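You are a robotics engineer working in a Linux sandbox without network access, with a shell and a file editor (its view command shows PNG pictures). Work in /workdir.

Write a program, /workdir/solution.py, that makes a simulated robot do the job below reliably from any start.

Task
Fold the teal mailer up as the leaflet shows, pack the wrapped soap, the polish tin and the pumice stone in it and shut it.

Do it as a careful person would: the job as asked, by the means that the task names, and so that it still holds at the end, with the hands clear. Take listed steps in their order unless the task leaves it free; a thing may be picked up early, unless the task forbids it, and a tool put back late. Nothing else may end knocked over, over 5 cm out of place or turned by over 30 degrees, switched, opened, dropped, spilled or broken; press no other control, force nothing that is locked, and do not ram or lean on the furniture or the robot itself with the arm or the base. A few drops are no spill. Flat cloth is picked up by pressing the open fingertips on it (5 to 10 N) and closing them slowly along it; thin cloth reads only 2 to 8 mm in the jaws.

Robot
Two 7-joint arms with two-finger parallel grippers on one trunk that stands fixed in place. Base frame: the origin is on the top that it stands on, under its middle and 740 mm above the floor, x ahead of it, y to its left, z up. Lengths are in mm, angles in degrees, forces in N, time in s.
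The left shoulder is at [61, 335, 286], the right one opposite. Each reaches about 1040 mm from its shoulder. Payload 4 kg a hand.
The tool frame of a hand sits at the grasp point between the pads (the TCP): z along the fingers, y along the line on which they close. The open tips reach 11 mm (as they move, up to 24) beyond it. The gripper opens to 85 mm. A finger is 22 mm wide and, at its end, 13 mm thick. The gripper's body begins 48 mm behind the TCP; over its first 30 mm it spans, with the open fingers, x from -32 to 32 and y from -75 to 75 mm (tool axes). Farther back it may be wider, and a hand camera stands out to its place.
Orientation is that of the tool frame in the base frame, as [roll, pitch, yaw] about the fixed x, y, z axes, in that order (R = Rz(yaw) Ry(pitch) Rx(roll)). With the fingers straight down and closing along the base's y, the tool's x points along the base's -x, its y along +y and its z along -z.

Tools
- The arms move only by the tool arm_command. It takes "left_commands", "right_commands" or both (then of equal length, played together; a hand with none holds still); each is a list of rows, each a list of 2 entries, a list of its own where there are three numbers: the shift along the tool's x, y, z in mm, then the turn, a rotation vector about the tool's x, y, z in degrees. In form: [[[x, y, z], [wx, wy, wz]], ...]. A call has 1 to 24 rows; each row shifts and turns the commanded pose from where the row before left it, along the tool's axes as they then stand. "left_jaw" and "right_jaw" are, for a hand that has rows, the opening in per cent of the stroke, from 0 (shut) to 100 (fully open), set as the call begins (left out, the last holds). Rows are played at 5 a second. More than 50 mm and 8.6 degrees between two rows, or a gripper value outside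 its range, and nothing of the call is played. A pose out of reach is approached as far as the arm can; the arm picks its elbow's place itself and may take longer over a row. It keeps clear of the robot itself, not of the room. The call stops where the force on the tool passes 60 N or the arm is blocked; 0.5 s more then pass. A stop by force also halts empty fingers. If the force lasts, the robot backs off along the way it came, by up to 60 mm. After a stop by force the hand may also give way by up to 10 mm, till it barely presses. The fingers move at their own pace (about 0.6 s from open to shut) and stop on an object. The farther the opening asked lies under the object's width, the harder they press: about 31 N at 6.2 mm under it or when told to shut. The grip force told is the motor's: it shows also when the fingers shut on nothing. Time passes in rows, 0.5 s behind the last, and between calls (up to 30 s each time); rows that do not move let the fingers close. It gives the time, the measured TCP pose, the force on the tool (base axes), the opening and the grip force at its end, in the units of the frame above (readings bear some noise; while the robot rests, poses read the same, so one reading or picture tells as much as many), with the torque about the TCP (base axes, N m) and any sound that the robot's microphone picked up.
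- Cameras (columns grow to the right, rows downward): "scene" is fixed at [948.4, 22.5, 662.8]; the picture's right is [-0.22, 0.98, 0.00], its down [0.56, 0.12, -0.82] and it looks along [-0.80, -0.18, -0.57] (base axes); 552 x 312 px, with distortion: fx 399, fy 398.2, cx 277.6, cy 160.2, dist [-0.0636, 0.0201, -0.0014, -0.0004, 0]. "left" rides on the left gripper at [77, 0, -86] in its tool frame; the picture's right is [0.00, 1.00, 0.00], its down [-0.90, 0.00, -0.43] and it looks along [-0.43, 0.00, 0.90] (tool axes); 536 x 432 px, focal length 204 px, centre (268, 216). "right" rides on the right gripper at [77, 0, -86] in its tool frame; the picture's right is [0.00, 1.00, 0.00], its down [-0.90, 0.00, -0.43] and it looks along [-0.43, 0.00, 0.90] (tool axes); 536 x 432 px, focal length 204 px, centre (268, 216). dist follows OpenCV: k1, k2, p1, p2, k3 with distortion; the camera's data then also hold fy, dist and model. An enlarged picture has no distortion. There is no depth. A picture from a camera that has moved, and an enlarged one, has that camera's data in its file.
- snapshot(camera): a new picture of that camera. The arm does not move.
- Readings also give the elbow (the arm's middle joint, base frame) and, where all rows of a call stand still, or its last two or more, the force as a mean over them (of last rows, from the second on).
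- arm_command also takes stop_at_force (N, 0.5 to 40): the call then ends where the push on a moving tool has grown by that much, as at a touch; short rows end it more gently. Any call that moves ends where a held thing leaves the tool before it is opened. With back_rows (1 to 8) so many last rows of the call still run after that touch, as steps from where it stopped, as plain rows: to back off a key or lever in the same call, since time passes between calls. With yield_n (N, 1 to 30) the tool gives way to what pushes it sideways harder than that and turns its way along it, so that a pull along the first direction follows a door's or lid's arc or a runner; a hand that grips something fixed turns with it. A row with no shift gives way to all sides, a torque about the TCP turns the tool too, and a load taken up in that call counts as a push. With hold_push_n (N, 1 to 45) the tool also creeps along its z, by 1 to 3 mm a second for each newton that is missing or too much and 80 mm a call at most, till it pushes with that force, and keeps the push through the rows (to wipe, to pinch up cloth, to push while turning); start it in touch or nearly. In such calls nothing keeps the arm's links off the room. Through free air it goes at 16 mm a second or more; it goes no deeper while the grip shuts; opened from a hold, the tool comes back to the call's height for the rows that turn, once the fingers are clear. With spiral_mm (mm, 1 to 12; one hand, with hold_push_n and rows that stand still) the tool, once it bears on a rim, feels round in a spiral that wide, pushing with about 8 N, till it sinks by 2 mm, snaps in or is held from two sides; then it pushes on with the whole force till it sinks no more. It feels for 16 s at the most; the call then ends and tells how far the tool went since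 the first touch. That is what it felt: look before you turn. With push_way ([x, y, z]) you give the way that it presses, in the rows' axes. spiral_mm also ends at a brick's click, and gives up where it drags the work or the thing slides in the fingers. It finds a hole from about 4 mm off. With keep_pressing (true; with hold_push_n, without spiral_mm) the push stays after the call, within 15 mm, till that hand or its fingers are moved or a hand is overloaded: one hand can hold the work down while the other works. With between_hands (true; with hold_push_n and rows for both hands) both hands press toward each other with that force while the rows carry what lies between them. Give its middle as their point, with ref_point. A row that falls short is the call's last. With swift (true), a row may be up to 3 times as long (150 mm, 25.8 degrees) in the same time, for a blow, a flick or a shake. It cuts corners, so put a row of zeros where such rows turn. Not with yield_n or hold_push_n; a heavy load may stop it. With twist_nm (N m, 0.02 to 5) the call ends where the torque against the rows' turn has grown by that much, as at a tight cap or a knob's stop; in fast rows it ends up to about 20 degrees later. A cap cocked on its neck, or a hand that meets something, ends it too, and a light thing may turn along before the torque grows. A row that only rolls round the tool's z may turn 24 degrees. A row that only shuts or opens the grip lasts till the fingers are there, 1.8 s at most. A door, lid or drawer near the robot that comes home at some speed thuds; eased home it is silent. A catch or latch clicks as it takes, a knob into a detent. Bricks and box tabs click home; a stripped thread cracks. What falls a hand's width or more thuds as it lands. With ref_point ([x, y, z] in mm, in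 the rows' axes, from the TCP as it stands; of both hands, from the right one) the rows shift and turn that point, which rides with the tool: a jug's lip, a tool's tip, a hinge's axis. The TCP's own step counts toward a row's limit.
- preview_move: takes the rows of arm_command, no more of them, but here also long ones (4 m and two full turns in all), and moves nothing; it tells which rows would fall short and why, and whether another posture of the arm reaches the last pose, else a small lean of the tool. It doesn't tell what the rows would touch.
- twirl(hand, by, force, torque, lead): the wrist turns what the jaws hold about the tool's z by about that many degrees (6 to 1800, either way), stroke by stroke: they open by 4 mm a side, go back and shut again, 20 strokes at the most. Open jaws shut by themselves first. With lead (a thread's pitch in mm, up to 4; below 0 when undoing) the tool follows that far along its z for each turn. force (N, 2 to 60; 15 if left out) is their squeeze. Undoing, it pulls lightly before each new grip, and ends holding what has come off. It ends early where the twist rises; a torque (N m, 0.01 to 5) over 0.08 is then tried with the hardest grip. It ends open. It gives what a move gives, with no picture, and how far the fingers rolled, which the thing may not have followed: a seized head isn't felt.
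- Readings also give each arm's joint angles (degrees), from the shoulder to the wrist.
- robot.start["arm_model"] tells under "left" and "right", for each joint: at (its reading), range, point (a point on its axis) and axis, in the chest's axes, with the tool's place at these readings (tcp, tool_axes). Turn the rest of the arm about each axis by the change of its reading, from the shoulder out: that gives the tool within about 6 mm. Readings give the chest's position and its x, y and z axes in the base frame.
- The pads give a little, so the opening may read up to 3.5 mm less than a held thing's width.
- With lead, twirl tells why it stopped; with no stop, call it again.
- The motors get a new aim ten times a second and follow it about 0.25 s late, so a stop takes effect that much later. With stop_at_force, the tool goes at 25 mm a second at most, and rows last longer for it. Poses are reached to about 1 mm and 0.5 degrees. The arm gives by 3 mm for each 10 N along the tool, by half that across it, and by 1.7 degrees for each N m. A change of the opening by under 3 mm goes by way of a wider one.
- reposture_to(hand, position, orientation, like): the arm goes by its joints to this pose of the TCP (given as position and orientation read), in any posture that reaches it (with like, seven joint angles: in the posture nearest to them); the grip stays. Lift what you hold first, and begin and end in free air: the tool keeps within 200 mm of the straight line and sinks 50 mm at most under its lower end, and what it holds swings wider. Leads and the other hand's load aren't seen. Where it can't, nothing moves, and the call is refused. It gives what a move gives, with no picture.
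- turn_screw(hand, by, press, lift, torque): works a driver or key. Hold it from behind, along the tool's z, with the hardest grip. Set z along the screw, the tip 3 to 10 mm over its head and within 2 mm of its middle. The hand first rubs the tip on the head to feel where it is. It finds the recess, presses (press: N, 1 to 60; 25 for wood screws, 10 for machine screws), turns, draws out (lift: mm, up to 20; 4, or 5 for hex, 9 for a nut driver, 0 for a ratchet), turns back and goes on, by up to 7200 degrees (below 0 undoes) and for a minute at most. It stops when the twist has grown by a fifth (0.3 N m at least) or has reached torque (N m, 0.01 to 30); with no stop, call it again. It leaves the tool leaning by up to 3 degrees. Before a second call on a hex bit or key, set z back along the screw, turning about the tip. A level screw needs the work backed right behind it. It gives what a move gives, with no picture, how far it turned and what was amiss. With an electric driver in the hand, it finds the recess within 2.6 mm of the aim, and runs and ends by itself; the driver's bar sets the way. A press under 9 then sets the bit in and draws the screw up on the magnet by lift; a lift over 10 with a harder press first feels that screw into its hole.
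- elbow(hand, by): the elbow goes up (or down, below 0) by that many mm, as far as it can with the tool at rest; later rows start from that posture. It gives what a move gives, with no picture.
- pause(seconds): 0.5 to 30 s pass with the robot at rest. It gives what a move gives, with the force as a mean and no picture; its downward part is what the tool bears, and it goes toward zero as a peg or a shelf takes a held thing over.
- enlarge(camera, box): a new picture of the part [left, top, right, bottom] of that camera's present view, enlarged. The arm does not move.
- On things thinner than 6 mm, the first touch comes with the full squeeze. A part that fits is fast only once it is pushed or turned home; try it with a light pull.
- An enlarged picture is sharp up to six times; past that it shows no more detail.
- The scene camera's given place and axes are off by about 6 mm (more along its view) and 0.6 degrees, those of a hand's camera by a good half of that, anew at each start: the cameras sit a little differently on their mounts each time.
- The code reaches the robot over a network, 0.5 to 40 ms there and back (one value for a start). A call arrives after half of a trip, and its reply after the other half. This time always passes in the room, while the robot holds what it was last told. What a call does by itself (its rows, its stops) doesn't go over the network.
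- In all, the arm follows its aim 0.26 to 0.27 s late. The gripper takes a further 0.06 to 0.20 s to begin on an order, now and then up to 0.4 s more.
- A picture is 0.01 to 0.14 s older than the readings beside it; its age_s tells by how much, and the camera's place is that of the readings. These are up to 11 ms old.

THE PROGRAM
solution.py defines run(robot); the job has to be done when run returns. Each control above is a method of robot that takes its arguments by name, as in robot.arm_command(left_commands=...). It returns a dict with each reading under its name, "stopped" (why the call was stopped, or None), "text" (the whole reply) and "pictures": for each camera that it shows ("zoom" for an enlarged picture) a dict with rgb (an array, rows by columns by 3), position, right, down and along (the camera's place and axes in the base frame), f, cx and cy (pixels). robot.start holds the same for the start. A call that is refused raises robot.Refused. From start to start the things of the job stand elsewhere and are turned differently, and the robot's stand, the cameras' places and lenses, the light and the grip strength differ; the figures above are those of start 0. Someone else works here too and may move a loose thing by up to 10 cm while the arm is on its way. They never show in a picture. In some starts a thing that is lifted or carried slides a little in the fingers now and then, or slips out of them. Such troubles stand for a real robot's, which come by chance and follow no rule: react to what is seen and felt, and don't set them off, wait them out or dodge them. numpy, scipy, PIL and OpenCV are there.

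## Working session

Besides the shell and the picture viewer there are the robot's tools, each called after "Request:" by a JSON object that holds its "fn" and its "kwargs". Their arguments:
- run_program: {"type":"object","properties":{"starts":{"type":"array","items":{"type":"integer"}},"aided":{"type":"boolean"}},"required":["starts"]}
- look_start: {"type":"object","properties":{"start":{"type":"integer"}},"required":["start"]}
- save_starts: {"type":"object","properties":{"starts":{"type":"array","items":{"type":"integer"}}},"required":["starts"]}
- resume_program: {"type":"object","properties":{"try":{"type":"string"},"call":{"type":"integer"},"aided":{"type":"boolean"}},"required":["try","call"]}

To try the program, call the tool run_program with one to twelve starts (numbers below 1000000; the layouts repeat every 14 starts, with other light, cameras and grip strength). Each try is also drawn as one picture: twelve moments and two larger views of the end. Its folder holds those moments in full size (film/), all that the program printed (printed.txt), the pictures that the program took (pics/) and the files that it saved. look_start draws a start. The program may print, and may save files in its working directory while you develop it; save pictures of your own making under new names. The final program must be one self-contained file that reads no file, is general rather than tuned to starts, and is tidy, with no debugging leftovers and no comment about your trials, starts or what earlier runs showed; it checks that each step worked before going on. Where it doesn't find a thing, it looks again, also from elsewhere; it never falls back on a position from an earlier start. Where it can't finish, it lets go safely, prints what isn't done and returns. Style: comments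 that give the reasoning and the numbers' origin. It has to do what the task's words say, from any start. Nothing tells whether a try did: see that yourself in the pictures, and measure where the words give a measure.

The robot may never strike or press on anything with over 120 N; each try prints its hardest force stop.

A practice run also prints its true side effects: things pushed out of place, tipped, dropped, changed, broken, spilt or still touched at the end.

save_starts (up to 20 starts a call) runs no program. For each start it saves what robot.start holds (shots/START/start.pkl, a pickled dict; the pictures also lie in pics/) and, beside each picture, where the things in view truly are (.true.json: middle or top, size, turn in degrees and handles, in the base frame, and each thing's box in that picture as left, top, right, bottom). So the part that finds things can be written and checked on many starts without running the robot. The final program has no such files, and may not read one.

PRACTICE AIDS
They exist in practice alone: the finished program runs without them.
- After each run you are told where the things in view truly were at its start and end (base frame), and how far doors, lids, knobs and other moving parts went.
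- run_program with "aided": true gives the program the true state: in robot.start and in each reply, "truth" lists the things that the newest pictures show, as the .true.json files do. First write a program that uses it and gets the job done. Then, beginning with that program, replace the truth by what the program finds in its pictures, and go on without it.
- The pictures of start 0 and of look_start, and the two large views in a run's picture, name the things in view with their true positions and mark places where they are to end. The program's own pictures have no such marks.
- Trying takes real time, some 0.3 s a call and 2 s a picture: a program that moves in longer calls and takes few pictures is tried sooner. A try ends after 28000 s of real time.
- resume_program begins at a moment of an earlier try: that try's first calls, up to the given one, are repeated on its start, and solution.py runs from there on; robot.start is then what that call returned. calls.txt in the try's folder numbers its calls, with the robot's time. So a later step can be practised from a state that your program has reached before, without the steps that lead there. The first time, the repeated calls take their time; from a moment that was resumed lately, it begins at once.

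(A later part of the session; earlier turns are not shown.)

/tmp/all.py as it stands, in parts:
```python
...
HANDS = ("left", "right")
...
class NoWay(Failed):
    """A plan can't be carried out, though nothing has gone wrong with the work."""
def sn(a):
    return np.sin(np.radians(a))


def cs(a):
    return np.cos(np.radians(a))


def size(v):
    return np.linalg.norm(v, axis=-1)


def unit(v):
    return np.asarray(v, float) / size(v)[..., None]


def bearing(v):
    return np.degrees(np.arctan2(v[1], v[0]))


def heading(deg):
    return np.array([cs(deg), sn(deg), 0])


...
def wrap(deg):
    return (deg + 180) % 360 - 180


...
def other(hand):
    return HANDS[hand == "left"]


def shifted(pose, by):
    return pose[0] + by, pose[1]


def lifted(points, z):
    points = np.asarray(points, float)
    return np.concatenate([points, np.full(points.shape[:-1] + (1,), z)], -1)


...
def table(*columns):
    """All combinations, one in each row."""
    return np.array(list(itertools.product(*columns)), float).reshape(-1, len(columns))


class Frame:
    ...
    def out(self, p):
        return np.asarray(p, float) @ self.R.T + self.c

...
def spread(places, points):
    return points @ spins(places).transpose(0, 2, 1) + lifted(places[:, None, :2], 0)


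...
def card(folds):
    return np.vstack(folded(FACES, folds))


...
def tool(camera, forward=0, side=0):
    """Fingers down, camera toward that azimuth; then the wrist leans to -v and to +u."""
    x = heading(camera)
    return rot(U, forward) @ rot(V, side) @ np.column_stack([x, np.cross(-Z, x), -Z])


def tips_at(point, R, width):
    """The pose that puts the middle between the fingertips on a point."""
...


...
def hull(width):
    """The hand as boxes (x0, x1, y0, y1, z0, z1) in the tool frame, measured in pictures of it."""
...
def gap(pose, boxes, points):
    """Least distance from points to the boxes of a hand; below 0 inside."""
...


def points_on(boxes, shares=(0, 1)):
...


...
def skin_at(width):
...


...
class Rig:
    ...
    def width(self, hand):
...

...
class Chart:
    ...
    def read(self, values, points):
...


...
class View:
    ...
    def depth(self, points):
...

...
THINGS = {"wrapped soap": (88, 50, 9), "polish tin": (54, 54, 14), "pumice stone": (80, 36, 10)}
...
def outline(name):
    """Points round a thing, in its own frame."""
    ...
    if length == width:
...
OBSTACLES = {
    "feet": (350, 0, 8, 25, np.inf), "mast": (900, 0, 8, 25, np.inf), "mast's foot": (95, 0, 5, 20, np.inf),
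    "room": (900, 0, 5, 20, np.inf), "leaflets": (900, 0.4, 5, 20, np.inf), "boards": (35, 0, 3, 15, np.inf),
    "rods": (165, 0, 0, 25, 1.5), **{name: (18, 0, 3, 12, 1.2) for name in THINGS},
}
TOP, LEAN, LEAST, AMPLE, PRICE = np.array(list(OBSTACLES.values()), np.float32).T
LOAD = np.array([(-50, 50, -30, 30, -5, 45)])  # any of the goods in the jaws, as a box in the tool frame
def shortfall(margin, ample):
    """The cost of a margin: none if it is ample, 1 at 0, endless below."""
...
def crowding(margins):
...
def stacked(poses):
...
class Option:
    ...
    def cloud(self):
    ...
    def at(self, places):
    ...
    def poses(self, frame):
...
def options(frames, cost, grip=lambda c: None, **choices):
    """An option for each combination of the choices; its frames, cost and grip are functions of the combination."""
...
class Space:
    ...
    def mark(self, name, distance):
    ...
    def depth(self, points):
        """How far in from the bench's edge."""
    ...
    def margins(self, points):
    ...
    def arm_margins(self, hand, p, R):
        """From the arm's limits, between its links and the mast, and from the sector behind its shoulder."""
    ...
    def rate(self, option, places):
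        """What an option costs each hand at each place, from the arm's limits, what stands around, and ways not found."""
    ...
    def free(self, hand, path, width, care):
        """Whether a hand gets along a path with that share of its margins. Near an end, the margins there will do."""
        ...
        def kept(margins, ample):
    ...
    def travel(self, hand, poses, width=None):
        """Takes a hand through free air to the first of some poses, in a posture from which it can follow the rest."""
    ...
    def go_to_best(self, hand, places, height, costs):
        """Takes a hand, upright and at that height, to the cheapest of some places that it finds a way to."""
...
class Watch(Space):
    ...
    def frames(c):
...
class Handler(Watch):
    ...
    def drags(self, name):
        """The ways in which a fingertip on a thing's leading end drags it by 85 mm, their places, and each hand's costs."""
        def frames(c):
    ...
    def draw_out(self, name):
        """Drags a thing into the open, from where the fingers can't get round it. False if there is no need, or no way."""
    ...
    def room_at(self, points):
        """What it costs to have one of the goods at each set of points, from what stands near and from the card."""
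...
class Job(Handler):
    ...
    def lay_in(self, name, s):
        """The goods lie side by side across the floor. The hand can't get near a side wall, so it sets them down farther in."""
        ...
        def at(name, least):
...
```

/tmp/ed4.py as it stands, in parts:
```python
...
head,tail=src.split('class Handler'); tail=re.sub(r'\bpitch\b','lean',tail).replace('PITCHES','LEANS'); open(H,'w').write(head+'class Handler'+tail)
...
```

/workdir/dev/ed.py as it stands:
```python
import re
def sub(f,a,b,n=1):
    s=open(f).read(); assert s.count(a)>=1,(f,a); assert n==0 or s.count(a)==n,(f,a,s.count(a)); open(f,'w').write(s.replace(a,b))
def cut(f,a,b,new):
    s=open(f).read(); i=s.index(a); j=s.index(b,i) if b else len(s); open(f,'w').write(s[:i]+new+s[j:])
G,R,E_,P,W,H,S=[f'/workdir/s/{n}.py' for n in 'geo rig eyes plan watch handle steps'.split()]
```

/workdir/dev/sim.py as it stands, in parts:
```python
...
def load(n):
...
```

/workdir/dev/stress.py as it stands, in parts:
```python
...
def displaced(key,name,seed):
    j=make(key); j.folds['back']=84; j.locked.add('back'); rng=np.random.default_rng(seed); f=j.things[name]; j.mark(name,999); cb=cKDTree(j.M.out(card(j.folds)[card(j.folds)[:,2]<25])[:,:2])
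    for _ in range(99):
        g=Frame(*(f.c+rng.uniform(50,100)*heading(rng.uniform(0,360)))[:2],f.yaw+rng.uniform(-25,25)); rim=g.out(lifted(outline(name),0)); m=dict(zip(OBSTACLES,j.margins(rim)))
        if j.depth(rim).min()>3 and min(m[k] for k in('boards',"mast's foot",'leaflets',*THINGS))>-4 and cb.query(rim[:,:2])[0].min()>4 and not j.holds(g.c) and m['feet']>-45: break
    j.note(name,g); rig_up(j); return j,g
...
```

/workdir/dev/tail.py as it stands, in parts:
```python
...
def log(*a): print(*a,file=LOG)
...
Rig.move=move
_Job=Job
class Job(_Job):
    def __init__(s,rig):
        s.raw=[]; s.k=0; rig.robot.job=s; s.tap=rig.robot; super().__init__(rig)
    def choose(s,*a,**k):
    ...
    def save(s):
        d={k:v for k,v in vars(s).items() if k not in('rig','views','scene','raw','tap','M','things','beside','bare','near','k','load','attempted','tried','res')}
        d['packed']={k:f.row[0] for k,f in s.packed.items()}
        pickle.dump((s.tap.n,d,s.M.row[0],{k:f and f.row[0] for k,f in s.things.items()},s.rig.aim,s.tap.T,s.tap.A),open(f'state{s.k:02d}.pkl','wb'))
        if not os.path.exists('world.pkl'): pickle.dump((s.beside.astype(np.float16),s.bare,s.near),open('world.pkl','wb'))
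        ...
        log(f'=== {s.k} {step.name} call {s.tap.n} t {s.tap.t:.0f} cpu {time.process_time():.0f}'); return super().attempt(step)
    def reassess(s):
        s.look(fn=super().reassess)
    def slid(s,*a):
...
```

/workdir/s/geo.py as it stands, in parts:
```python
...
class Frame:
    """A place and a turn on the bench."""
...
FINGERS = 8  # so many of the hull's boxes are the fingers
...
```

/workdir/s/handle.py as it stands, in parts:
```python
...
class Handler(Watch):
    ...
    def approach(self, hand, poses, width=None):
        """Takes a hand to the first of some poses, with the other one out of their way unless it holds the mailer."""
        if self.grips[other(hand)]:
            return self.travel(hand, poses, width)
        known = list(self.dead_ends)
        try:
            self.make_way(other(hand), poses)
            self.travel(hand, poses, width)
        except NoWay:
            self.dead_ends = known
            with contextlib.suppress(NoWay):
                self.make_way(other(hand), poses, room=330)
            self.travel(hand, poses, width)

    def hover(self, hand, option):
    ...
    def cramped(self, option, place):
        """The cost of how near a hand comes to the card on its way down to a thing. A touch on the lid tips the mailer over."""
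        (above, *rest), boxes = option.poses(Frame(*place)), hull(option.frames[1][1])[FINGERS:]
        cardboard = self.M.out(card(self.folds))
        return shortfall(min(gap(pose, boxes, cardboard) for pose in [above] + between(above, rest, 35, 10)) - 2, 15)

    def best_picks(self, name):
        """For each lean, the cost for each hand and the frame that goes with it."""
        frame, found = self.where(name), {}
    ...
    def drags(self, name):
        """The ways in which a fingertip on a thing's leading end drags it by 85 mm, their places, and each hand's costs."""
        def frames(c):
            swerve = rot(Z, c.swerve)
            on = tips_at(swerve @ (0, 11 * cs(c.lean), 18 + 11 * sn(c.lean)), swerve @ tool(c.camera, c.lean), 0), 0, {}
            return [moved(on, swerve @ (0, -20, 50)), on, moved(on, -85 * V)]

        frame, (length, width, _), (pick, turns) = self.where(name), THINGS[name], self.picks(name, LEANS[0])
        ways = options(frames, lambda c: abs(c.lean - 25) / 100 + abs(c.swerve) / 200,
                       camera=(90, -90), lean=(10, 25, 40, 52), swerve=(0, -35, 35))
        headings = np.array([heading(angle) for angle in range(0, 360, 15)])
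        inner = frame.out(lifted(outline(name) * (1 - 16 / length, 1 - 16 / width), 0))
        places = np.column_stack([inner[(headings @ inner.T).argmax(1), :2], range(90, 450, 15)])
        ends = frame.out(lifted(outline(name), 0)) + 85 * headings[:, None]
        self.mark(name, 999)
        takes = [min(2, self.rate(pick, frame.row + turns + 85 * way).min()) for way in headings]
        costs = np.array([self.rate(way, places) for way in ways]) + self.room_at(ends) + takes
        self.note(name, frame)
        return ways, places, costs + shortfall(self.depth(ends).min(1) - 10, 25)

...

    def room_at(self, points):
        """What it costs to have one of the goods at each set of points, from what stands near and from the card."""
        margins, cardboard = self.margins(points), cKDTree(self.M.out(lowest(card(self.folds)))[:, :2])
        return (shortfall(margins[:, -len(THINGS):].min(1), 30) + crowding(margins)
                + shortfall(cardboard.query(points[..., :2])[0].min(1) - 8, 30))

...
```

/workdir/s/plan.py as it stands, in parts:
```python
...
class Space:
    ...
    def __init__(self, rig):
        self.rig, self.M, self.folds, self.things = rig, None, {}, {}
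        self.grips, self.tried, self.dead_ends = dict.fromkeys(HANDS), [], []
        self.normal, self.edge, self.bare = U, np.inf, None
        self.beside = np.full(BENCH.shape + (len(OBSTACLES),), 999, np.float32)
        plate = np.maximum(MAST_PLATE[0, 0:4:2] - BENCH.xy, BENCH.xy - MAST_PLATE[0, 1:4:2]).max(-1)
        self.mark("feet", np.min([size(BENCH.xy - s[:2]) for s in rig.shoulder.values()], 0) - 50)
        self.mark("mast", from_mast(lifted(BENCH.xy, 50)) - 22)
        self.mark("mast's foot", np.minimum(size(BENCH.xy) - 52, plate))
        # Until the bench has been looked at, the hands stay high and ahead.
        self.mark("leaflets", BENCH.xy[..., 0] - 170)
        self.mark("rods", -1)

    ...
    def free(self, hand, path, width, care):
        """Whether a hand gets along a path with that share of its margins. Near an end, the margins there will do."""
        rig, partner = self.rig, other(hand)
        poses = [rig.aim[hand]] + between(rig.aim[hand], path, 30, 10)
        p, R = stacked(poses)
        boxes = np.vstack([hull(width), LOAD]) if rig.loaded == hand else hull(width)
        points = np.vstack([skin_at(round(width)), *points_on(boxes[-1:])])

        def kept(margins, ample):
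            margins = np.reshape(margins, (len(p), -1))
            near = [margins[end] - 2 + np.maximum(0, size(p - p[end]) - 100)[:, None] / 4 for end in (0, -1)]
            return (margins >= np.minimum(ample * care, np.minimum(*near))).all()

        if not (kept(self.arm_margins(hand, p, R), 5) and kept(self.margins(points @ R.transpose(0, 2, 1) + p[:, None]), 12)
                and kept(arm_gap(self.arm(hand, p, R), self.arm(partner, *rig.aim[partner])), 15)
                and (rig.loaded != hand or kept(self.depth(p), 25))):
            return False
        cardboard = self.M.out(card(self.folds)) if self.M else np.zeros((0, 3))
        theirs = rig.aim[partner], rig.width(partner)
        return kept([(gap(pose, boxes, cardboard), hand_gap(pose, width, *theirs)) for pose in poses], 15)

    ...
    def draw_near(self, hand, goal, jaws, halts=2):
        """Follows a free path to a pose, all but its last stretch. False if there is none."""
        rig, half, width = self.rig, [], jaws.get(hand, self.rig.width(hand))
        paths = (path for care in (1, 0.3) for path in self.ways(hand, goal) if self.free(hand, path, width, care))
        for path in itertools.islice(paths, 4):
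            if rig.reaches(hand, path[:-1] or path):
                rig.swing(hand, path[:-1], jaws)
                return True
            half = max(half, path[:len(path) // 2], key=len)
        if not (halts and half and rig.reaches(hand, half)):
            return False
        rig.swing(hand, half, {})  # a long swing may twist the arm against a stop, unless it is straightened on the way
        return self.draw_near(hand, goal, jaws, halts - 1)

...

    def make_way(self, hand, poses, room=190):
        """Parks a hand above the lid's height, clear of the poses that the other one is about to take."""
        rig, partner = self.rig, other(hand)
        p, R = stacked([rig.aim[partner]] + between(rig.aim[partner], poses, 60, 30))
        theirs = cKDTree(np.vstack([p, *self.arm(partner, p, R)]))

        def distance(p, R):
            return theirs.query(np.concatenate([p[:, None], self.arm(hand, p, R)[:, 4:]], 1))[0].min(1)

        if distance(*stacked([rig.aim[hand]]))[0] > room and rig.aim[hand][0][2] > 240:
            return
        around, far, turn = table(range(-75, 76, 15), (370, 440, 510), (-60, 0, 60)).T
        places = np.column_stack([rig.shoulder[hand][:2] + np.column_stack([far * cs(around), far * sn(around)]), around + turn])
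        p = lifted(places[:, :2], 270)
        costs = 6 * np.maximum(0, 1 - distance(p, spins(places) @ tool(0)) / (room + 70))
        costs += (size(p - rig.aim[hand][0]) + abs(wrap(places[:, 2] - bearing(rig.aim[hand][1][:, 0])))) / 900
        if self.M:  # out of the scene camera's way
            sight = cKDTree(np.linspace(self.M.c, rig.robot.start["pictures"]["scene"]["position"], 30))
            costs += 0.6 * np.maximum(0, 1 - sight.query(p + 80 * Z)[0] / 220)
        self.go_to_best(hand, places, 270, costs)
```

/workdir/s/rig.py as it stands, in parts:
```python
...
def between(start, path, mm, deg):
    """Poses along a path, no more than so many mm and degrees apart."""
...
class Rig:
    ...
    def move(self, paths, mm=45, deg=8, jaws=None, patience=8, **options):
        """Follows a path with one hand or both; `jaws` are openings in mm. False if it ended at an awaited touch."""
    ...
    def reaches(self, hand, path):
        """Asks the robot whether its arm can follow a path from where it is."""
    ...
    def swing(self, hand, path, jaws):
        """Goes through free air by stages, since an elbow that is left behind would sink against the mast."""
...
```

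```bash
cd /workdir && cat > /tmp/t8.py <<'EOF'
exec(open('/workdir/dev/stress.py').read())
for key,name,seed in(('090_start92:12',T,225),('087_start82:12',T,137),('090_start89:12',Q,17),('082_start55:17',Q,41)):
    j,g=displaced(key,name,seed); _print(key,g.row[0].round(),'M',j.M.row[0].round(),{k[-5:]:v.row[0].round().tolist() for k,v in j.things.items()})
    ways,places,costs=j.drags(name); j.mark(name,999); rim=g.out(lifted(outline(name),0))
    for i,pl in enumerate(places):
        e=(rim+85*heading(pl[2]-90))[None]; r=np.array([j.rate(w,pl[None])[:,0] for w in ways]); why={}
        if j.margins(e)[0,0]<-10: continue
        for w in ways:
            m=j.margins(spread(pl[None],w.cloud))[0]; p,R=w.at(pl[None])
            key_=','.join([f'{o[:4]}{x:.0f}' for o,x,pr in zip(OBSTACLES,m,PRICE) if x<0 and pr>9]+[f'arm{max(j.arm_margins(h,p,R).min() for h in HANDS):.0f}']*all(j.arm_margins(h,p,R).min()<0 for h in HANDS))
            why[key_]=-sum(float(x) for x in re.findall(r'-\d+',key_))
        _print(f'  {pl[2]-90:4.0f} end {j.room_at(e)[0]:.1f}',[o[:5] for o,x in zip(OBSTACLES,j.margins(e)[0]) if x<0],f'rate {r.min():.1f}',sorted(why,key=why.get)[:3])
EOF
python3 /tmp/t8.py | cut -c1-150
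```

```text
090_start92:12 [108. 318.  25.] M [276. -23.  91.] {' soap': [300.0, 222.0, 143.0], 'h tin': [108.0, 318.0, 25.0], 'stone': [43.0, 166.0, 159.0]}
     0 end 0.6 [] rate inf ['feet-4', 'feet-8', 'feet-12']
    15 end inf ['board', 'rods'] rate inf ['feet-8,boar-5', 'feet-12,boar-5', 'feet-12,boar-5,arm-7']
    30 end inf ['board', 'rods'] rate inf ['feet-8,boar-5', 'feet-11,boar-5', 'feet-12,boar-5']
    45 end inf ['board', 'rods'] rate inf ['feet-8,boar-5', 'feet-12,boar-5', 'feet-17,boar-5']
    60 end inf ['board', 'rods'] rate inf ['feet-16,boar-5', 'feet-18,boar-5', 'feet-20,boar-5']
    75 end inf ['board', 'rods'] rate inf ['feet-22,boar-5', 'feet-24,boar-5', 'feet-26,boar-5,arm-8']
    90 end inf ['board', 'rods'] rate inf ['feet-23,boar-5', 'feet-28,boar-5', 'feet-23,boar-5,arm-15']
   240 end 0.9 [] rate inf ['feet-28', 'feet-31', 'feet-28,arm-8']
   255 end 0.3 [] rate inf ['feet-17', 'feet-23', 'feet-17,arm-8']
   270 end 0.0 [] rate inf ['feet-15', 'feet-22', 'feet-23']
   285 end 0.0 [] rate inf ['feet-12', 'feet-13', 'feet-17']
   300 end 0.0 [] rate inf ['feet-8', 'feet-10', 'feet-11']
   315 end 0.0 [] rate inf ['feet-6', 'feet-9', 'feet-11']
   330 end 0.0 [] rate inf ['feet-4', 'feet-6', 'feet-8']
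   345 end 0.0 [] rate inf ['feet-4', 'feet-8', 'feet-9']
087_start82:12 [ 10. 285.  -4.] M [240. -45. 105.] {' soap': [213.0, 274.0, 149.0], 'h tin': [10.0, 285.0, -4.0], 'stone': [108.0, 211.0, 99.0]}
   105 end inf ['feet', 'board', 'rods'] rate inf ['feet-50,boar-5,arm-35', 'feet-56,boar-5,arm-43', 'feet-56,boar-5,arm-47']
   120 end inf ['board', 'rods'] rate inf ['feet-42,boar-5,arm-20', 'feet-50,boar-5,arm-20', 'feet-53,boar-5,arm-37']
   135 end inf ['board', 'rods'] rate inf ['feet-32,boar-5,arm-30', 'feet-50,boar-5,arm-26', 'feet-51,boar-5,arm-27']
   150 end inf ['board', 'rods'] rate inf ['feet-34,boar-1,arm-35', 'feet-34,leaf-6,boar-1,arm-35', 'feet-53,leaf-0,arm-26']
   165 end 0.1 [] rate inf ['feet-45,arm-38', 'feet-31,leaf-19,arm-36', 'feet-51,arm-36']
   180 end 0.0 [] rate inf ['feet-42,arm-34', 'feet-27,leaf-15,arm-40', 'feet-21,leaf-27,arm-42']
   195 end 0.0 [] rate inf ['feet-25,leaf-4,arm-40', 'feet-32,arm-41', 'feet-42,arm-41']
   210 end 0.0 [] rate inf ['feet-24,leaf-1,arm-30', 'feet-25,leaf-4,arm-42', 'feet-22,leaf-12,arm-38']
   225 end 0.0 [] rate inf ['feet-19,arm-21', 'feet-22,arm-33', 'feet-21,arm-37']
   240 end 0.0 [] rate inf ['feet-33,arm-1', 'feet-20,arm-14', 'feet-25,arm-18']
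   255 end 0.0 [] rate inf ['mast-2,arm-5', 'mast-12', 'feet-14']
   270 end 0.0 [] rate inf ['feet-5,mast-6', 'feet-5,mast-1,arm-9', 'feet-16']
   285 end 0.0 [] rate inf ['arm-5', 'feet-10', 'mast-12']
   300 end 0.6 [] rate inf ['feet-1', 'feet-3', 'feet-7']
   315 end inf ['pumic'] rate inf ['feet-9', 'feet-10', 'feet-11']
   330 end inf ['pumic'] rate inf ['feet-12', 'feet-16', 'feet-17']
   345 end inf ['feet', 'pumic'] rate inf ['feet-16', 'feet-22', 'feet-39']
090_start89:12 [  8. 281.  33.] M [253. -75. 150.] {' soap': [291.0, 307.0, 91.0], 'h tin': [187.0, 330.0, 0.0], 'stone': [8.0, 281.0, 33.0]}
   105 end inf ['feet'] rate inf ['feet-54,boar-0,arm-35', 'feet-56,boar-0,arm-35', 'feet-52,arm-45']
   120 end inf ['leafl'] rate inf ['feet-53,arm-20', 'feet-52,leaf-1,arm-20', 'feet-56,arm-38']
   135 end inf ['leafl'] rate inf ['feet-28,leaf-40,arm-39', 'feet-4,leaf-76,arm-39', 'feet-34,leaf-53,arm-34']
   150 end inf ['leafl'] rate inf ['feet-24,leaf-53,arm-43', 'feet-35,leaf-52,arm-40', 'feet-6,leaf-88,arm-40']
   165 end inf ['leafl'] rate inf ['feet-25,leaf-60,arm-42', 'feet-7,leaf-96,arm-42', 'feet-31,leaf-77,arm-40']
   180 end inf ['leafl'] rate inf ['feet-27,leaf-68,arm-43', 'feet-8,leaf-87,arm-49', 'feet-34,leaf-64,arm-53']
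   195 end inf ['leafl'] rate inf ['feet-18,leaf-60,arm-51', 'feet-8,leaf-77,arm-51', 'feet-34,leaf-60,arm-50']
   210 end inf ['leafl'] rate inf ['feet-4,leaf-77,arm-43', 'feet-34,leaf-52,arm-47', 'feet-3,leaf-87,arm-47']
   225 end inf ['leafl'] rate inf ['feet-1,leaf-52,arm-30', 'feet-4,leaf-43,arm-45', 'feet-34,leaf-27,arm-44']
   240 end inf ['leafl'] rate inf ['feet-6,leaf-34,arm-14', 'feet-3,leaf-32,arm-31', 'feet-20,leaf-34,arm-14']
   255 end 0.3 [] rate inf ['feet-10,mast-11,leaf-5', 'feet-4,leaf-12,arm-13', 'feet-10,mast-12,mast-3,leaf-5']
   270 end 0.0 [] rate inf ['feet-3,arm-6', 'feet-10', 'feet-6,arm-7']
   285 end 0.0 [] rate inf ['feet-2', 'feet-5', 'mast-1,arm-9']
   300 end 0.0 [] rate inf ['arm-3', 'feet-6', 'mast-9']
   315 end 0.0 [] rate inf ['feet-30', 'feet-34', 'feet-36']
   330 end 0.3 [] rate inf ['feet-28', 'feet-32', 'feet-34']
   345 end inf ['feet'] rate inf ['feet-30', 'feet-34', 'feet-39']
082_start55:17 [ -39. -307.  296.] M [ 288. -315.   90.] {' soap': [290.0, -610.0, 180.0], 'h tin': [148.0, -4.0, 0.0], 'stone': [-39.0, -307.0, 296.0
    45 end inf ['feet'] rate inf ['feet-5', 'feet-16', 'feet-19']
    60 end 0.2 [] rate inf ['feet-1', 'feet-4', 'feet-14']
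    75 end 0.0 [] rate inf ['arm-6', 'feet-15', 'feet-15,arm-6']
    90 end 0.0 [] rate inf ['feet-14', 'feet-8,arm-7', 'feet-17']
   105 end 0.0 [] rate inf ['feet-17,arm-9', 'arm-28', 'feet-12,arm-28']
   120 end inf ['leafl'] rate inf ['feet-3,leaf-37,arm-41', 'feet-11,leaf-14,arm-62', 'leaf-35,arm-54']
   135 end inf ['leafl'] rate inf ['feet-12,leaf-30,arm-63', 'leaf-55,arm-51', 'leaf-46,arm-67']
   150 end inf ['leafl'] rate inf ['feet-13,leaf-43,arm-62', 'feet-7,leaf-46,arm-69', 'leaf-67,arm-66']
   165 end inf ['leafl'] rate inf ['feet-8,leaf-54,arm-64', 'leaf-67,arm-59', 'feet-6,leaf-67,arm-59']
   180 end inf ['leafl'] rate inf ['leaf-59,arm-59', 'feet-6,leaf-54,arm-61', 'leaf-81,arm-59']
   195 end inf ['leafl'] rate inf ['feet-12,leaf-54,arm-57', 'feet-6,leaf-54,arm-64', 'feet-3,leaf-67,arm-63']
   210 end inf ['leafl'] rate inf ['feet-40,leaf-15,arm-47', 'feet-16,leaf-45,arm-47', 'feet-47,leaf-14,arm-52']
   225 end inf ['leafl'] rate inf ['feet-9,leaf-18,arm-67', 'feet-47,leaf-2,arm-46', 'feet-16,leaf-37,arm-46']
   240 end inf ['leafl'] rate inf ['feet-16,leaf-17,arm-65', 'feet-40,arm-65', 'feet-19,leaf-7,arm-81']
   255 end 0.0 [] rate inf ['feet-11,arm-78', 'feet-44,arm-78', 'feet-42,arm-83']
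   270 end 0.0 [] rate inf ['feet-12,arm-83', 'feet-31,arm-83', 'feet-40,arm-88']
   285 end 0.1 [] rate inf ['feet-36,arm-64', 'feet-31,arm-82', 'feet-40,arm-81']
   300 end inf ['feet'] rate inf ['feet-53,arm-36', 'feet-51,arm-56', 'feet-56,arm-63']
```

```bash
cd /workdir && python3 - <<'EOF'
exec(open('dev/ed.py').read())
sub(H,'''            on = tips_at(swerve @ (0, 11 * cs(c.lean), 18 + 11 * sn(c.lean)), swerve @ tool(c.camera, c.lean), 0), 0, {}
''','''            tips = swerve @ (0, 11 * cs(c.lean), 18 + 11 * sn(c.lean)) - c.outward * V
            on = tips_at(tips, swerve @ tool(c.camera, c.lean), 0), 0, {}
''')
sub(H,'''        ways = options(frames, lambda c: abs(c.lean - 25) / 100 + abs(c.swerve) / 200,
                       camera=(90, -90), lean=(10, 25, 40, 52), swerve=(0, -35, 35))
''','''        ways = options(frames, lambda c: abs(c.lean - 25) / 100 + abs(c.swerve) / 200 + c.outward / 4,
                       camera=(90, -90), lean=(10, 25, 40, 52, 62), swerve=(0, -18, 18, -40, 40), outward=(0, 4))
        ways = [way for way in ways if way.cloud[:, 2].min() > 8]  # or the camera would meet the bench
''')
EOF
cat > /tmp/t9.py <<'EOF'
exec(open('/workdir/dev/stress.py').read())
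for key,name,seed in(('090_start92:12',T,225),('087_start82:12',T,137),('090_start89:12',Q,17),('082_start55:17',Q,41)):
    j,g=displaced(key,name,seed)
    try: j.lay_in(name,0)
    except Failed as e: j.notes.append(str(e))
    _print(j.notes[:8])
sys.argv.append('-t'); j,g=displaced('090_start88:12',T,213); p0=j.pick
def pk(*a): _print('pick',a); return p0(*a)
j.pick=pk; t0=j.put
def pt(*a):
    try: t0(*a)
    except NoWay: sys.exit()
j.put=pt
j.lay_in(T,-1)
EOF
python3 /tmp/t9.py | cut -c1-220
```

```text
['drag', 'h tin->[182, 275]']
['h tin->False', 'carryL(0.7)->[233, -142, 120]', 'the wall is not between the fingers']
['drag', 'stone->[50, 207]']
['drag', 'stone->[3, -233]', 'carryR(0.8)->[292, -240, 90]', 'NOWAYl:lay_in', 'NOWAYl:lay_in', 'the left hand finds no way']
pick ('polish tin', 'right', (30, 0))
NO WAY right from [ 81. 118.  67.] 145 to [160. 230. 122.] 0 [-0.5  0.  -0.9] partner [192. 823. 270.] [ 0.  0. -1.] None [281.3  26.9 120.4]
   slack 25(81,65)@0.5 mast 3(3,186)@0.0 feet -39(58,44)@0.4 arm -44(63,104)@0.3 card 30(30,30)@0.0 hand 30(30,30)@0.0
   slack -6(81,65)@0.5 mast -21(3,186)@0.2 feet -56(58,44)@0.4 arm -25(63,104)@0.5 card 30(30,30)@0.0 hand 30(30,30)@0.0
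   slack 8(81,65)@0.2 mast -34(3,186)@0.2 feet -40(58,44)@0.5 arm 30(63,104)@0.5 card 30(30,30)@0.0 hand 30(30,30)@0.0
   slack -66(81,65)@0.5 mast -53(3,186)@0.3 feet -21(58,44)@0.5 arm 14(63,104)@0.5 card 30(30,30)@0.0 hand 30(30,30)@0.0
NO WAY right from [ 81. 118.  67.] 145 to [160. 230. 122.] 0 [-0.5  0.  -0.9] partner [192. 823. 270.] [ 0.  0. -1.] None [281.3  26.9 120.4]
   slack 25(81,65)@0.5 mast 3(3,186)@0.0 feet -39(58,44)@0.4 arm -44(63,104)@0.3 card 30(30,30)@0.0 hand 30(30,30)@0.0
   slack -6(81,65)@0.5 mast -21(3,186)@0.2 feet -56(58,44)@0.4 arm -25(63,104)@0.5 card 30(30,30)@0.0 hand 30(30,30)@0.0
   slack 8(81,65)@0.2 mast -34(3,186)@0.2 feet -40(58,44)@0.5 arm 30(63,104)@0.5 card 30(30,30)@0.0 hand 30(30,30)@0.0
   slack -66(81,65)@0.5 mast -53(3,186)@0.3 feet -21(58,44)@0.5 arm 14(63,104)@0.5 card 30(30,30)@0.0 hand 30(30,30)@0.0
```

```bash
cd /workdir && python3 - <<'EOF'
exec(open('dev/ed.py').read())
sub(H,'''        known = list(self.dead_ends)
        try:
            self.make_way(other(hand), poses)
            self.travel(hand, poses, width)
        except NoWay:
            self.dead_ends = known
            with contextlib.suppress(NoWay):
                self.make_way(other(hand), poses, room=330)
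            self.travel(hand, poses, width)
''','''        known = self.dead_ends
        for clear, *how in ((self.make_way, other(hand), poses), (self.make_way, other(hand), poses, 330),
                            (self.detour, hand, poses[0][0])):
            self.dead_ends = list(known)
            with contextlib.suppress(NoWay):
                clear(*how)
            with contextlib.suppress(NoWay):
                return self.travel(hand, poses, width)
        raise NoWay(f"the {hand} hand finds no way")
''')
sub(P,'''    def make_way(self, hand, poses, room=190):''','''    def detour(self, hand, goal):
        """Takes a hand out of a corner to a roomy place high over the bench, on its way to a point."""
        (p, R), places = self.rig.aim[hand], table(range(120, 401, 40), range(-600, 601, 60), range(0, 360, 30))
        costs = (size(places[:, :2] - p[:2]) + size(places[:, :2] - goal[:2]) + abs(wrap(places[:, 2] - bearing(R[:, 0])))) / 900
        self.go_to_best(hand, places, 230, costs + shortfall(self.depth(places) - 25, 20))

    def make_way(self, hand, poses, room=190):''')
s=open('dev/stress.py').read()
s=s.replace("rng=np.random.default_rng(seed);","j.grips=dict.fromkeys(HANDS); rng=np.random.default_rng(seed);")
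open('dev/stress.py','w').write(s)
EOF
cat > /tmp/t9.py <<'EOF'
exec(open('/workdir/dev/stress.py').read())
for key,name,seed in(('087_start82:12',T,137),('082_start55:17',Q,41),('090_start88:12',T,213),('087_start79:12',Q,229)):
    j,g=displaced(key,name,seed)
    try: j.lay_in(name,0)
    except Failed as e: j.notes.append(str(e))
    _print(j.notes[:12])
EOF
python3 /tmp/t9.py | cut -c1-260
(OMP_NUM_THREADS=1 timeout 500 python3 dev/stress.py 0 4 10 > /tmp/sA 2>&1 & OMP_NUM_THREADS=1 timeout 500 python3 dev/stress.py 1 4 10 > /tmp/sB 2>&1; wait); cut -c1-260 /tmp/sA /tmp/sB
```

```text
['h tin->False', 'carryL(1.0)->[233, -142, 120]', 'uncoverTrue', 'drag', 'h tin->[32, 203]', 'carryR(0.7)->[246, -118, 106]']
['drag', 'stone->[3, -233]', 'carryR(0.8)->[292, -240, 90]', 'NOWAYl:lay_in', 'NOWAYl:lay_in', 'NOWAYl:detour', 'NOWAYl:detour', 'NOWAYl:detour', 'NOWAYl:detour', 'NOWAYl:lay_in', 'the left hand finds no way']
['NOWAYr:put', 'NOWAYr:put', 'NOWAYr:detour', 'NOWAYr:detour', 'NOWAYr:detour', 'NOWAYr:detour', 'NOWAYr:put', 'NOWAYr:put', 'NOWAYr:put', 'NOWAYr:detour', 'NOWAYr:detour', 'NOWAYr:detour']
['NOWAYr:put', 'NOWAYr:put', 'NOWAYr:detour', 'NOWAYr:detour', 'NOWAYr:detour', 'NOWAYr:detour', 'NOWAYr:put', 'NOWAYr:put', 'NOWAYr:put', 'NOWAYr:detour', 'NOWAYr:detour', 'NOWAYr:detour']
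Still running in the background as job /tmp/bash_jobs.1000/2cdd205eec6a (pid 11708).
```

```bash
cd /workdir && cut -c1-230 /tmp/sA /tmp/sB; cat > /tmp/t9.py <<'EOF'
exec(open('/workdir/dev/stress.py').read())
for key,name,seed in(('082_start55:17',Q,41),('090_start88:12',T,213),('087_start79:12',Q,229)):
    j,g=displaced(key,name,seed)
    def det(hand,goal,j=j):
        rig=j.rig; p0,R0=rig.aim[hand]; w=rig.width(hand); _print(key,hand,p0.round(),R0[:,0].round(2),R0[:,2].round(2),'M',j.M.row.round())
        for nm,d in(('up',Z),('back',-R0[:,2]),('x',U),('x+z',unit(U+Z)),('y',V),('-y',-V)):
            ps=[shifted(rig.aim[hand],d*k) for k in(0,30,60,90,130,170)]; p,R=stacked(ps); am=j.arm_margins(hand,p,R); boxes=np.vstack([hull(w),LOAD]); pts=np.vstack([skin_at(round(w)),*points_on(boxes[-1:])]); mg=j.margins(pts@R.transpose(0,2,1)+p[:,None]); k=mg.min(0).argmin()
            _print('  ',nm,'slack',am[:,0].round().astype(int),'mast',am[:,1].round().astype(int),'sec',int(am[:,2].min()),list(OBSTACLES)[k],mg[:,k].round().astype(int),'card',[int(gap(q,boxes,j.M.out(card(j.folds)))) for q in ps])
        raise SystemExit
    j.detour=det
    try: j.lay_in(name,0)
    except SystemExit: pass
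EOF
python3 /tmp/t9.py | cut -c1-200
```

```text
BAD 087_start70:13  soap 800 [201. 246. 315.] [' soap->False', 'uncoverFalse', ' soap->False', 'uncoverFalse', ' soap->False', 'uncoverFalse', ' soap->False', 'uncoverFalse', ' soap->False'] 123 78
done
BAD 090_start89:12 h tin 816 [102. 323.  -4.] ['h tin->False', 'uncoverFalse', 'h tin->False', 'uncoverFalse', 'h tin->False', 'uncoverFalse', 'h tin->False', 'uncoverFalse', 'h tin->False'] 123 129
BAD 090_start89:12 stone 617 [ 14. 281.  22.] ['stone->False', 'uncoverFalse', 'stone->False', 'uncoverFalse', 'stone->False', 'uncoverFalse', 'stone->False', 'uncoverFalse', 'stone->False'] 123 101
BAD 090_start89:12 stone 717 [ 51. 290.  27.] ['stone->False', 'uncoverFalse', 'stone->False', 'uncoverFalse', 'stone->False', 'uncoverFalse', 'stone->False', 'uncoverFalse', 'stone->False'] 123 98
082_start55:17 left [   1. -229.   69.] [-0.4  0.9 -0.3] [ 0.1 -0.2 -1. ] M [[ 292. -240.   90.]]
   up slack [33 32 31 29 28 27] mast [ 4  5  7  9 13 14] sec 39 feet [2 2 2 2 2 2] card [30, 30, 30, 30, 30, 30]
   back slack [33 33 32 32 31 31] mast [ 4  1  0 -3 -6 -6] sec 29 feet [ 2 11 19 23 37 45] card [30, 30, 30, 30, 30, 30]
   x slack [33 29 25 21 15  9] mast [  4  25  47  69  96 124] sec 39 feet [  2 -11 -22 -11   6  21] card [30, 30, 18, -1, -27, -23]
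   x+z slack [33 30 26 22 17 13] mast [ 4 20 36 52 74 95] sec 39 feet [  2  -6 -18 -21  -8   6] card [30, 30, 16, -4, -6, -23]
   y slack [33 36 38 41 46 53] mast [  4  -2 -10 -20 -35 -45] sec 29 mast's foot [ 67  44  17  15 -15 -40] card [30, 30, 30, 30, 30, 30]
   -y slack [33 31 29 28 26 24] mast [ 4  9 14 16 18 16] sec 39 feet [  2 -25 -52 -39 -48 -48] card [30, 30, 30, 30, 30, 30]
090_start88:12 right [ 81. 118.  67.] [-0.7  0.5 -0.5] [ 0.4 -0.3 -0.9] M [[281.  27. 120.]]
   up slack [81 74 67 60 49 38] mast [ 3  5  5  6  9 13] sec 74 mast's foot [10 19 33 43 59 73] card [9, -5, -16, -1, 27, 30]
   back slack [81 72 63 53 39 25] mast [  3  -2  -7 -12 -19 -27] sec 41 mast's foot [10 25 37 47 65 91] card [9, 9, 11, 19, 30, 30]
   x slack [81 84 87 89 92 94] mast [  3  22  42  61  87 111] sec 74 feet [59 43 29  8 -2 14] card [9, -5, -17, -24, -24, -24]
   x+z slack [81 79 76 73 68 63] mast [ 3 18 32 46 66 85] sec 74 mast's foot [10 24 35 46 58 83] card [9, -14, -24, -12, 3, 30]
   y slack [81 74 65 56 42  6] mast [ 3  7  9 10  5  2] sec 71 feet [ 59  31   0 -27 -52 -51] card [9, 24, 30, 30, 30, 30]
   -y slack [ 81  88  95 102 110 118] mast [  3  -2  -7 -15 -27 -45] sec 74 mast's foot [ 10 -11 -18 -29 -29 -18] card [9, 9, 16, 4, 16, 25]
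087_start79:12 right [146. 130.  68.] [-0.6  0.4 -0.7] [ 0.6 -0.4 -0.7] M [[279. -23.  90.]]
   up slack [60 54 49 42 33 24] mast [20 22 22 23 25 28] sec 106 feet [14 14 14 14 14 17] card [0, -17, -24, -8, 21, 30]
   back slack [60 51 42 32 18  3] mast [ 20  11   3  -5 -15 -26] sec 60 feet [ 14  13  12   8 -10 -17] card [0, 0, 2, 15, 30, 30]
   x slack [60 63 66 68 71 74] mast [ 20  38  54  70  91 112] sec 106 feet [ 14  -3 -20 -37 -27   9] card [0, -15, -4, -6, -5, 0]
   x+z slack [60 58 57 54 51 48] mast [20 34 48 61 78 96] sec 106 feet [14  2 -5 -4  9 29] card [0, -24, -19, -8, 19, 30]
   y slack [ 60  52  43  32   9 -31] mast [20 19 16 14 11  6] sec 95 feet [ 14 -13 -34 -56 -51 -48] card [0, 12, 25, 30, 30, 30]
   -y slack [60 68 75 82 90 99] mast [ 20  18  14   9   0 -12] sec 106 mast's foot [ 39  14  -5  -6  -2 -21] card [0, -3, -5, -7, -6, -7]
```

```bash
cd /workdir && python3 - <<'EOF'
exec(open('dev/ed.py').read())
s=open(P).read(); a=s.index('    def detour('); b=s.index('    def make_way(')
s=s[:a]+'''    def back_out(self, hand):
        """From a corner there may be no way but the one that the hand came by."""
        rig, path, self.came[hand] = self.rig, self.came[hand][::-1], []
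        while path and not (self.free(hand, path, rig.width(hand), 0) and rig.reaches(hand, path)):
            path.pop()
        if path:
            rig.move({hand: path}, 25)

'''+s[b:]
open(P,'w').write(s)
sub(P,'''                rig.swing(hand, path[:-1], jaws)
                return True
''','''                rig.swing(hand, path[:-1], jaws)
                self.came[hand] = path
                return True
''')
sub(P,"self.grips, self.tried, self.dead_ends = dict.fromkeys(HANDS), [], []","self.grips, self.came, self.tried, self.dead_ends = dict.fromkeys(HANDS), dict.fromkeys(HANDS, ()), [], []")
sub(P,"rig, path, self.came[hand] = self.rig, self.came[hand][::-1], []","rig, path, self.came[hand] = self.rig, list(self.came[hand][::-1]), ()")
sub(P,'''        boxes = np.vstack([hull(width), LOAD]) if rig.loaded == hand else hull(width)
''','''        laden = rig.loaded == hand and care > 0
        boxes = np.vstack([hull(width), LOAD]) if laden else hull(width)
''')
sub(P,"and (rig.loaded != hand or kept(self.depth(p), 25))):","and (not laden or kept(self.depth(p), 25))):")
sub(H,'''        for clear, *how in ((self.make_way, other(hand), poses), (self.make_way, other(hand), poses, 330),
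                            (self.detour, hand, poses[0][0])):
''','''        for clear, *how in (self.make_way, other(hand), poses), (self.make_way, other(hand), poses, 330), (self.back_out, hand):
''')
sub(H,'''        (above, *rest), boxes = option.poses(Frame(*place)), hull(option.frames[1][1])[FINGERS:]
        cardboard = self.M.out(card(self.folds))
        return shortfall(min(gap(pose, boxes, cardboard) for pose in [above] + between(above, rest, 35, 10)) - 2, 15)
''','''        (above, *rest), boxes = option.poses(Frame(*place)), hull(option.frames[1][1])
        poses, cardboard = [above] + between(above, rest, 35, 10), self.M.out(card(self.folds))
        # What hangs over the thing is in the way of the fingers too, and of their load.
        pairs = (boxes[FINGERS:], cardboard), (np.vstack([boxes[:FINGERS], 0.8 * LOAD]), cardboard[cardboard[:, 2] > 70])
        return shortfall(min(gap(pose, *pair) for pose in poses for pair in pairs) - 2, 15)
''')
EOF
grep -n "def gap" -A10 s/geo.py; grep -n "def swing" -A14 s/rig.py
cat > /tmp/t9.py <<'EOF'
exec(open('/workdir/dev/stress.py').read())
for key,name,seed in(('082_start55:17',Q,41),('090_start88:12',T,213),('087_start79:12',Q,229)):
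    j,g=displaced(key,name,seed)
    try: j.lay_in(name,0)
    except Failed as e: j.notes.append(str(e))
    _print(j.notes[:12])
j,g=displaced('087_start70:13',S,800); name=S; _print(j.M.row.round(),{k[-5:]:v.row[0].round().tolist() for k,v in j.things.items()})
ways,places,costs=j.drags(name); j.mark(name,999); rim=g.out(lifted(outline(name),0))
for i,pl in list(enumerate(places))[::2]:
    e=(rim+85*heading(pl[2]-90))[None]; r=np.array([j.rate(w,pl[None])[:,0] for w in ways])
    _print(f'  {pl[2]-90:4.0f} end {j.room_at(e)[0]:.1f}',[o[:5] for o,x in zip(OBSTACLES,j.margins(e)[0]) if x<0],f'rate {r.min():.1f} depth {j.depth(e).min():.0f}')
EOF
python3 /tmp/t9.py | cut -c1-260
```

```text
261:def gap(pose, boxes, points):
262-    """Least distance from points to the boxes of a hand; below 0 inside."""
263-    p = (points - pose[0]) @ pose[1]
264-    p = p[(abs(p[:, :2]).max(1) < 125) & (p[:, 2] < 70)]
265-    d = np.maximum(boxes[:, None, 0::2] - p, p - boxes[:, None, 1::2])
266-    return (size(np.maximum(d, 0)) + np.minimum(d.max(2), 0)).min(initial=30)
267-
268-
269-def points_on(boxes, shares=(0, 1)):
270-    return boxes[:, None, 0::2] + table(shares, shares, shares) * (boxes[:, None, 1::2] - boxes[:, None, 0::2])
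271-
223:    def swing(self, hand, path, jaws):
224-        """Goes through free air by stages, since an elbow that is left behind would sink against the mast."""
225-        for first in range(0, len(path), 4):
226-            self.move({hand: path[first:first + 4]}, jaws=jaws)
227-            self.straighten(hand)
['drag', 'stone->[3, -233]', 'carryR(0.8)->[292, -240, 90]', 'NOWAYl:lay_in', 'NOWAYl:lay_in']
['drag', 'h tin->[163, 154]', 'carryR(0.2)->[282, -24, 120]']
['drag', 'stone->[87, 162]']
[[256. -58. 120.]] {' soap': [201.0, 246.0, 315.0], 'h tin': [112.0, 142.0, 0.0], 'stone': [234.0, 160.0, 80.0]}
     0 end inf ['board', 'rods'] rate inf depth 286
    30 end inf ['board', 'rods'] rate inf depth 324
    60 end inf ['board', 'rods'] rate inf depth 368
    90 end inf ['leafl', 'board', 'rods'] rate inf depth 406
   120 end inf ['feet', 'leafl', 'board', 'rods'] rate inf depth 428
   150 end inf ['feet', 'leafl'] rate inf depth 428
   180 end inf ['feet', 'leafl'] rate inf depth 406
   210 end 1.6 [] rate inf depth 368
   240 end inf ['polis'] rate 0.3 depth 324
   270 end inf ['pumic'] rate 1.4 depth 286
   300 end inf ['pumic'] rate 0.7 depth 264
   330 end inf ['board', 'rods', 'pumic'] rate inf depth 264
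```

```bash
cd /workdir && python3 - <<'EOF'
exec(open('dev/ed.py').read())
sub(P,'''        if path:
            rig.move({hand: path}, 25)
''','''        rig.swing(hand, path, {})
''')
sub(H,'''    def room_at(self, points):
        """What it costs to have one of the goods at each set of points, from what stands near and from the card."""
''','''    def room_at(self, points, jostling=np.inf):
        """What it costs to have one of the goods at each set of points: from the other goods, all else, and the card."""
''')
sub(H,"return (shortfall(margins[:, -len(THINGS):].min(1), 30) + crowding(margins)","return (np.minimum(shortfall(margins[:, -len(THINGS):].min(1), 30), jostling) + crowding(margins)")
sub(H,"self.room_at(ends) + takes","self.room_at(ends, jostling=3) + takes")
s=open('dev/tail.py').read()
s=s.replace("'load','attempted','tried','res')}","'load','attempted','tried','res','came')}")
s=s.replace("    def reassess(s):\n","""    def draw_out(s,n):
        r=super().draw_out(n); log('   draw_out',n,r); return r
    def uncover(s,n):
        r=super().uncover(n); log('   uncover',n,r); return r
    def back_out(s,h):
        log('   back_out',h); super().back_out(h)
    def reassess(s):
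""")
s=s.replace("_Job=Job\n","""_fit=fit
def fit(*a,**k):
    r=_fit(*a,**k); JOB[0].share=r[2]; return r
JOB=[None]
_Job=Job
""").replace("s.raw=[]; s.k=0;","JOB[0]=s; s.raw=[]; s.k=0;")
open('dev/tail.py','w').write(s)
EOF
python3 /tmp/t9.py | head -3 | cut -c1-200; awk 'length>130' s/*.py; timeout 400 ./simall "0" "4" | tail -20; ./b
```

```text
['drag', 'stone->[3, -233]', 'carryR(0.8)->[292, -240, 90]', 'NOWAYl:lay_in', 'NOWAYl:lay_in']
['drag', 'h tin->[163, 154]', 'carryR(0.2)->[282, -24, 120]']
['drag', 'stone->[87, 162]']
== layout 0 [ 136. -167.   48.]
  fold the front wall    1.68 r 9s  soap->[150, 230] carryL(0.2)->[196, -137, 48]
  cpu 79 robot 692
== layout 4 [242. -51.  87.]
  lift the front wall    2.55 r 3s
  cpu 54 robot 599
built
```

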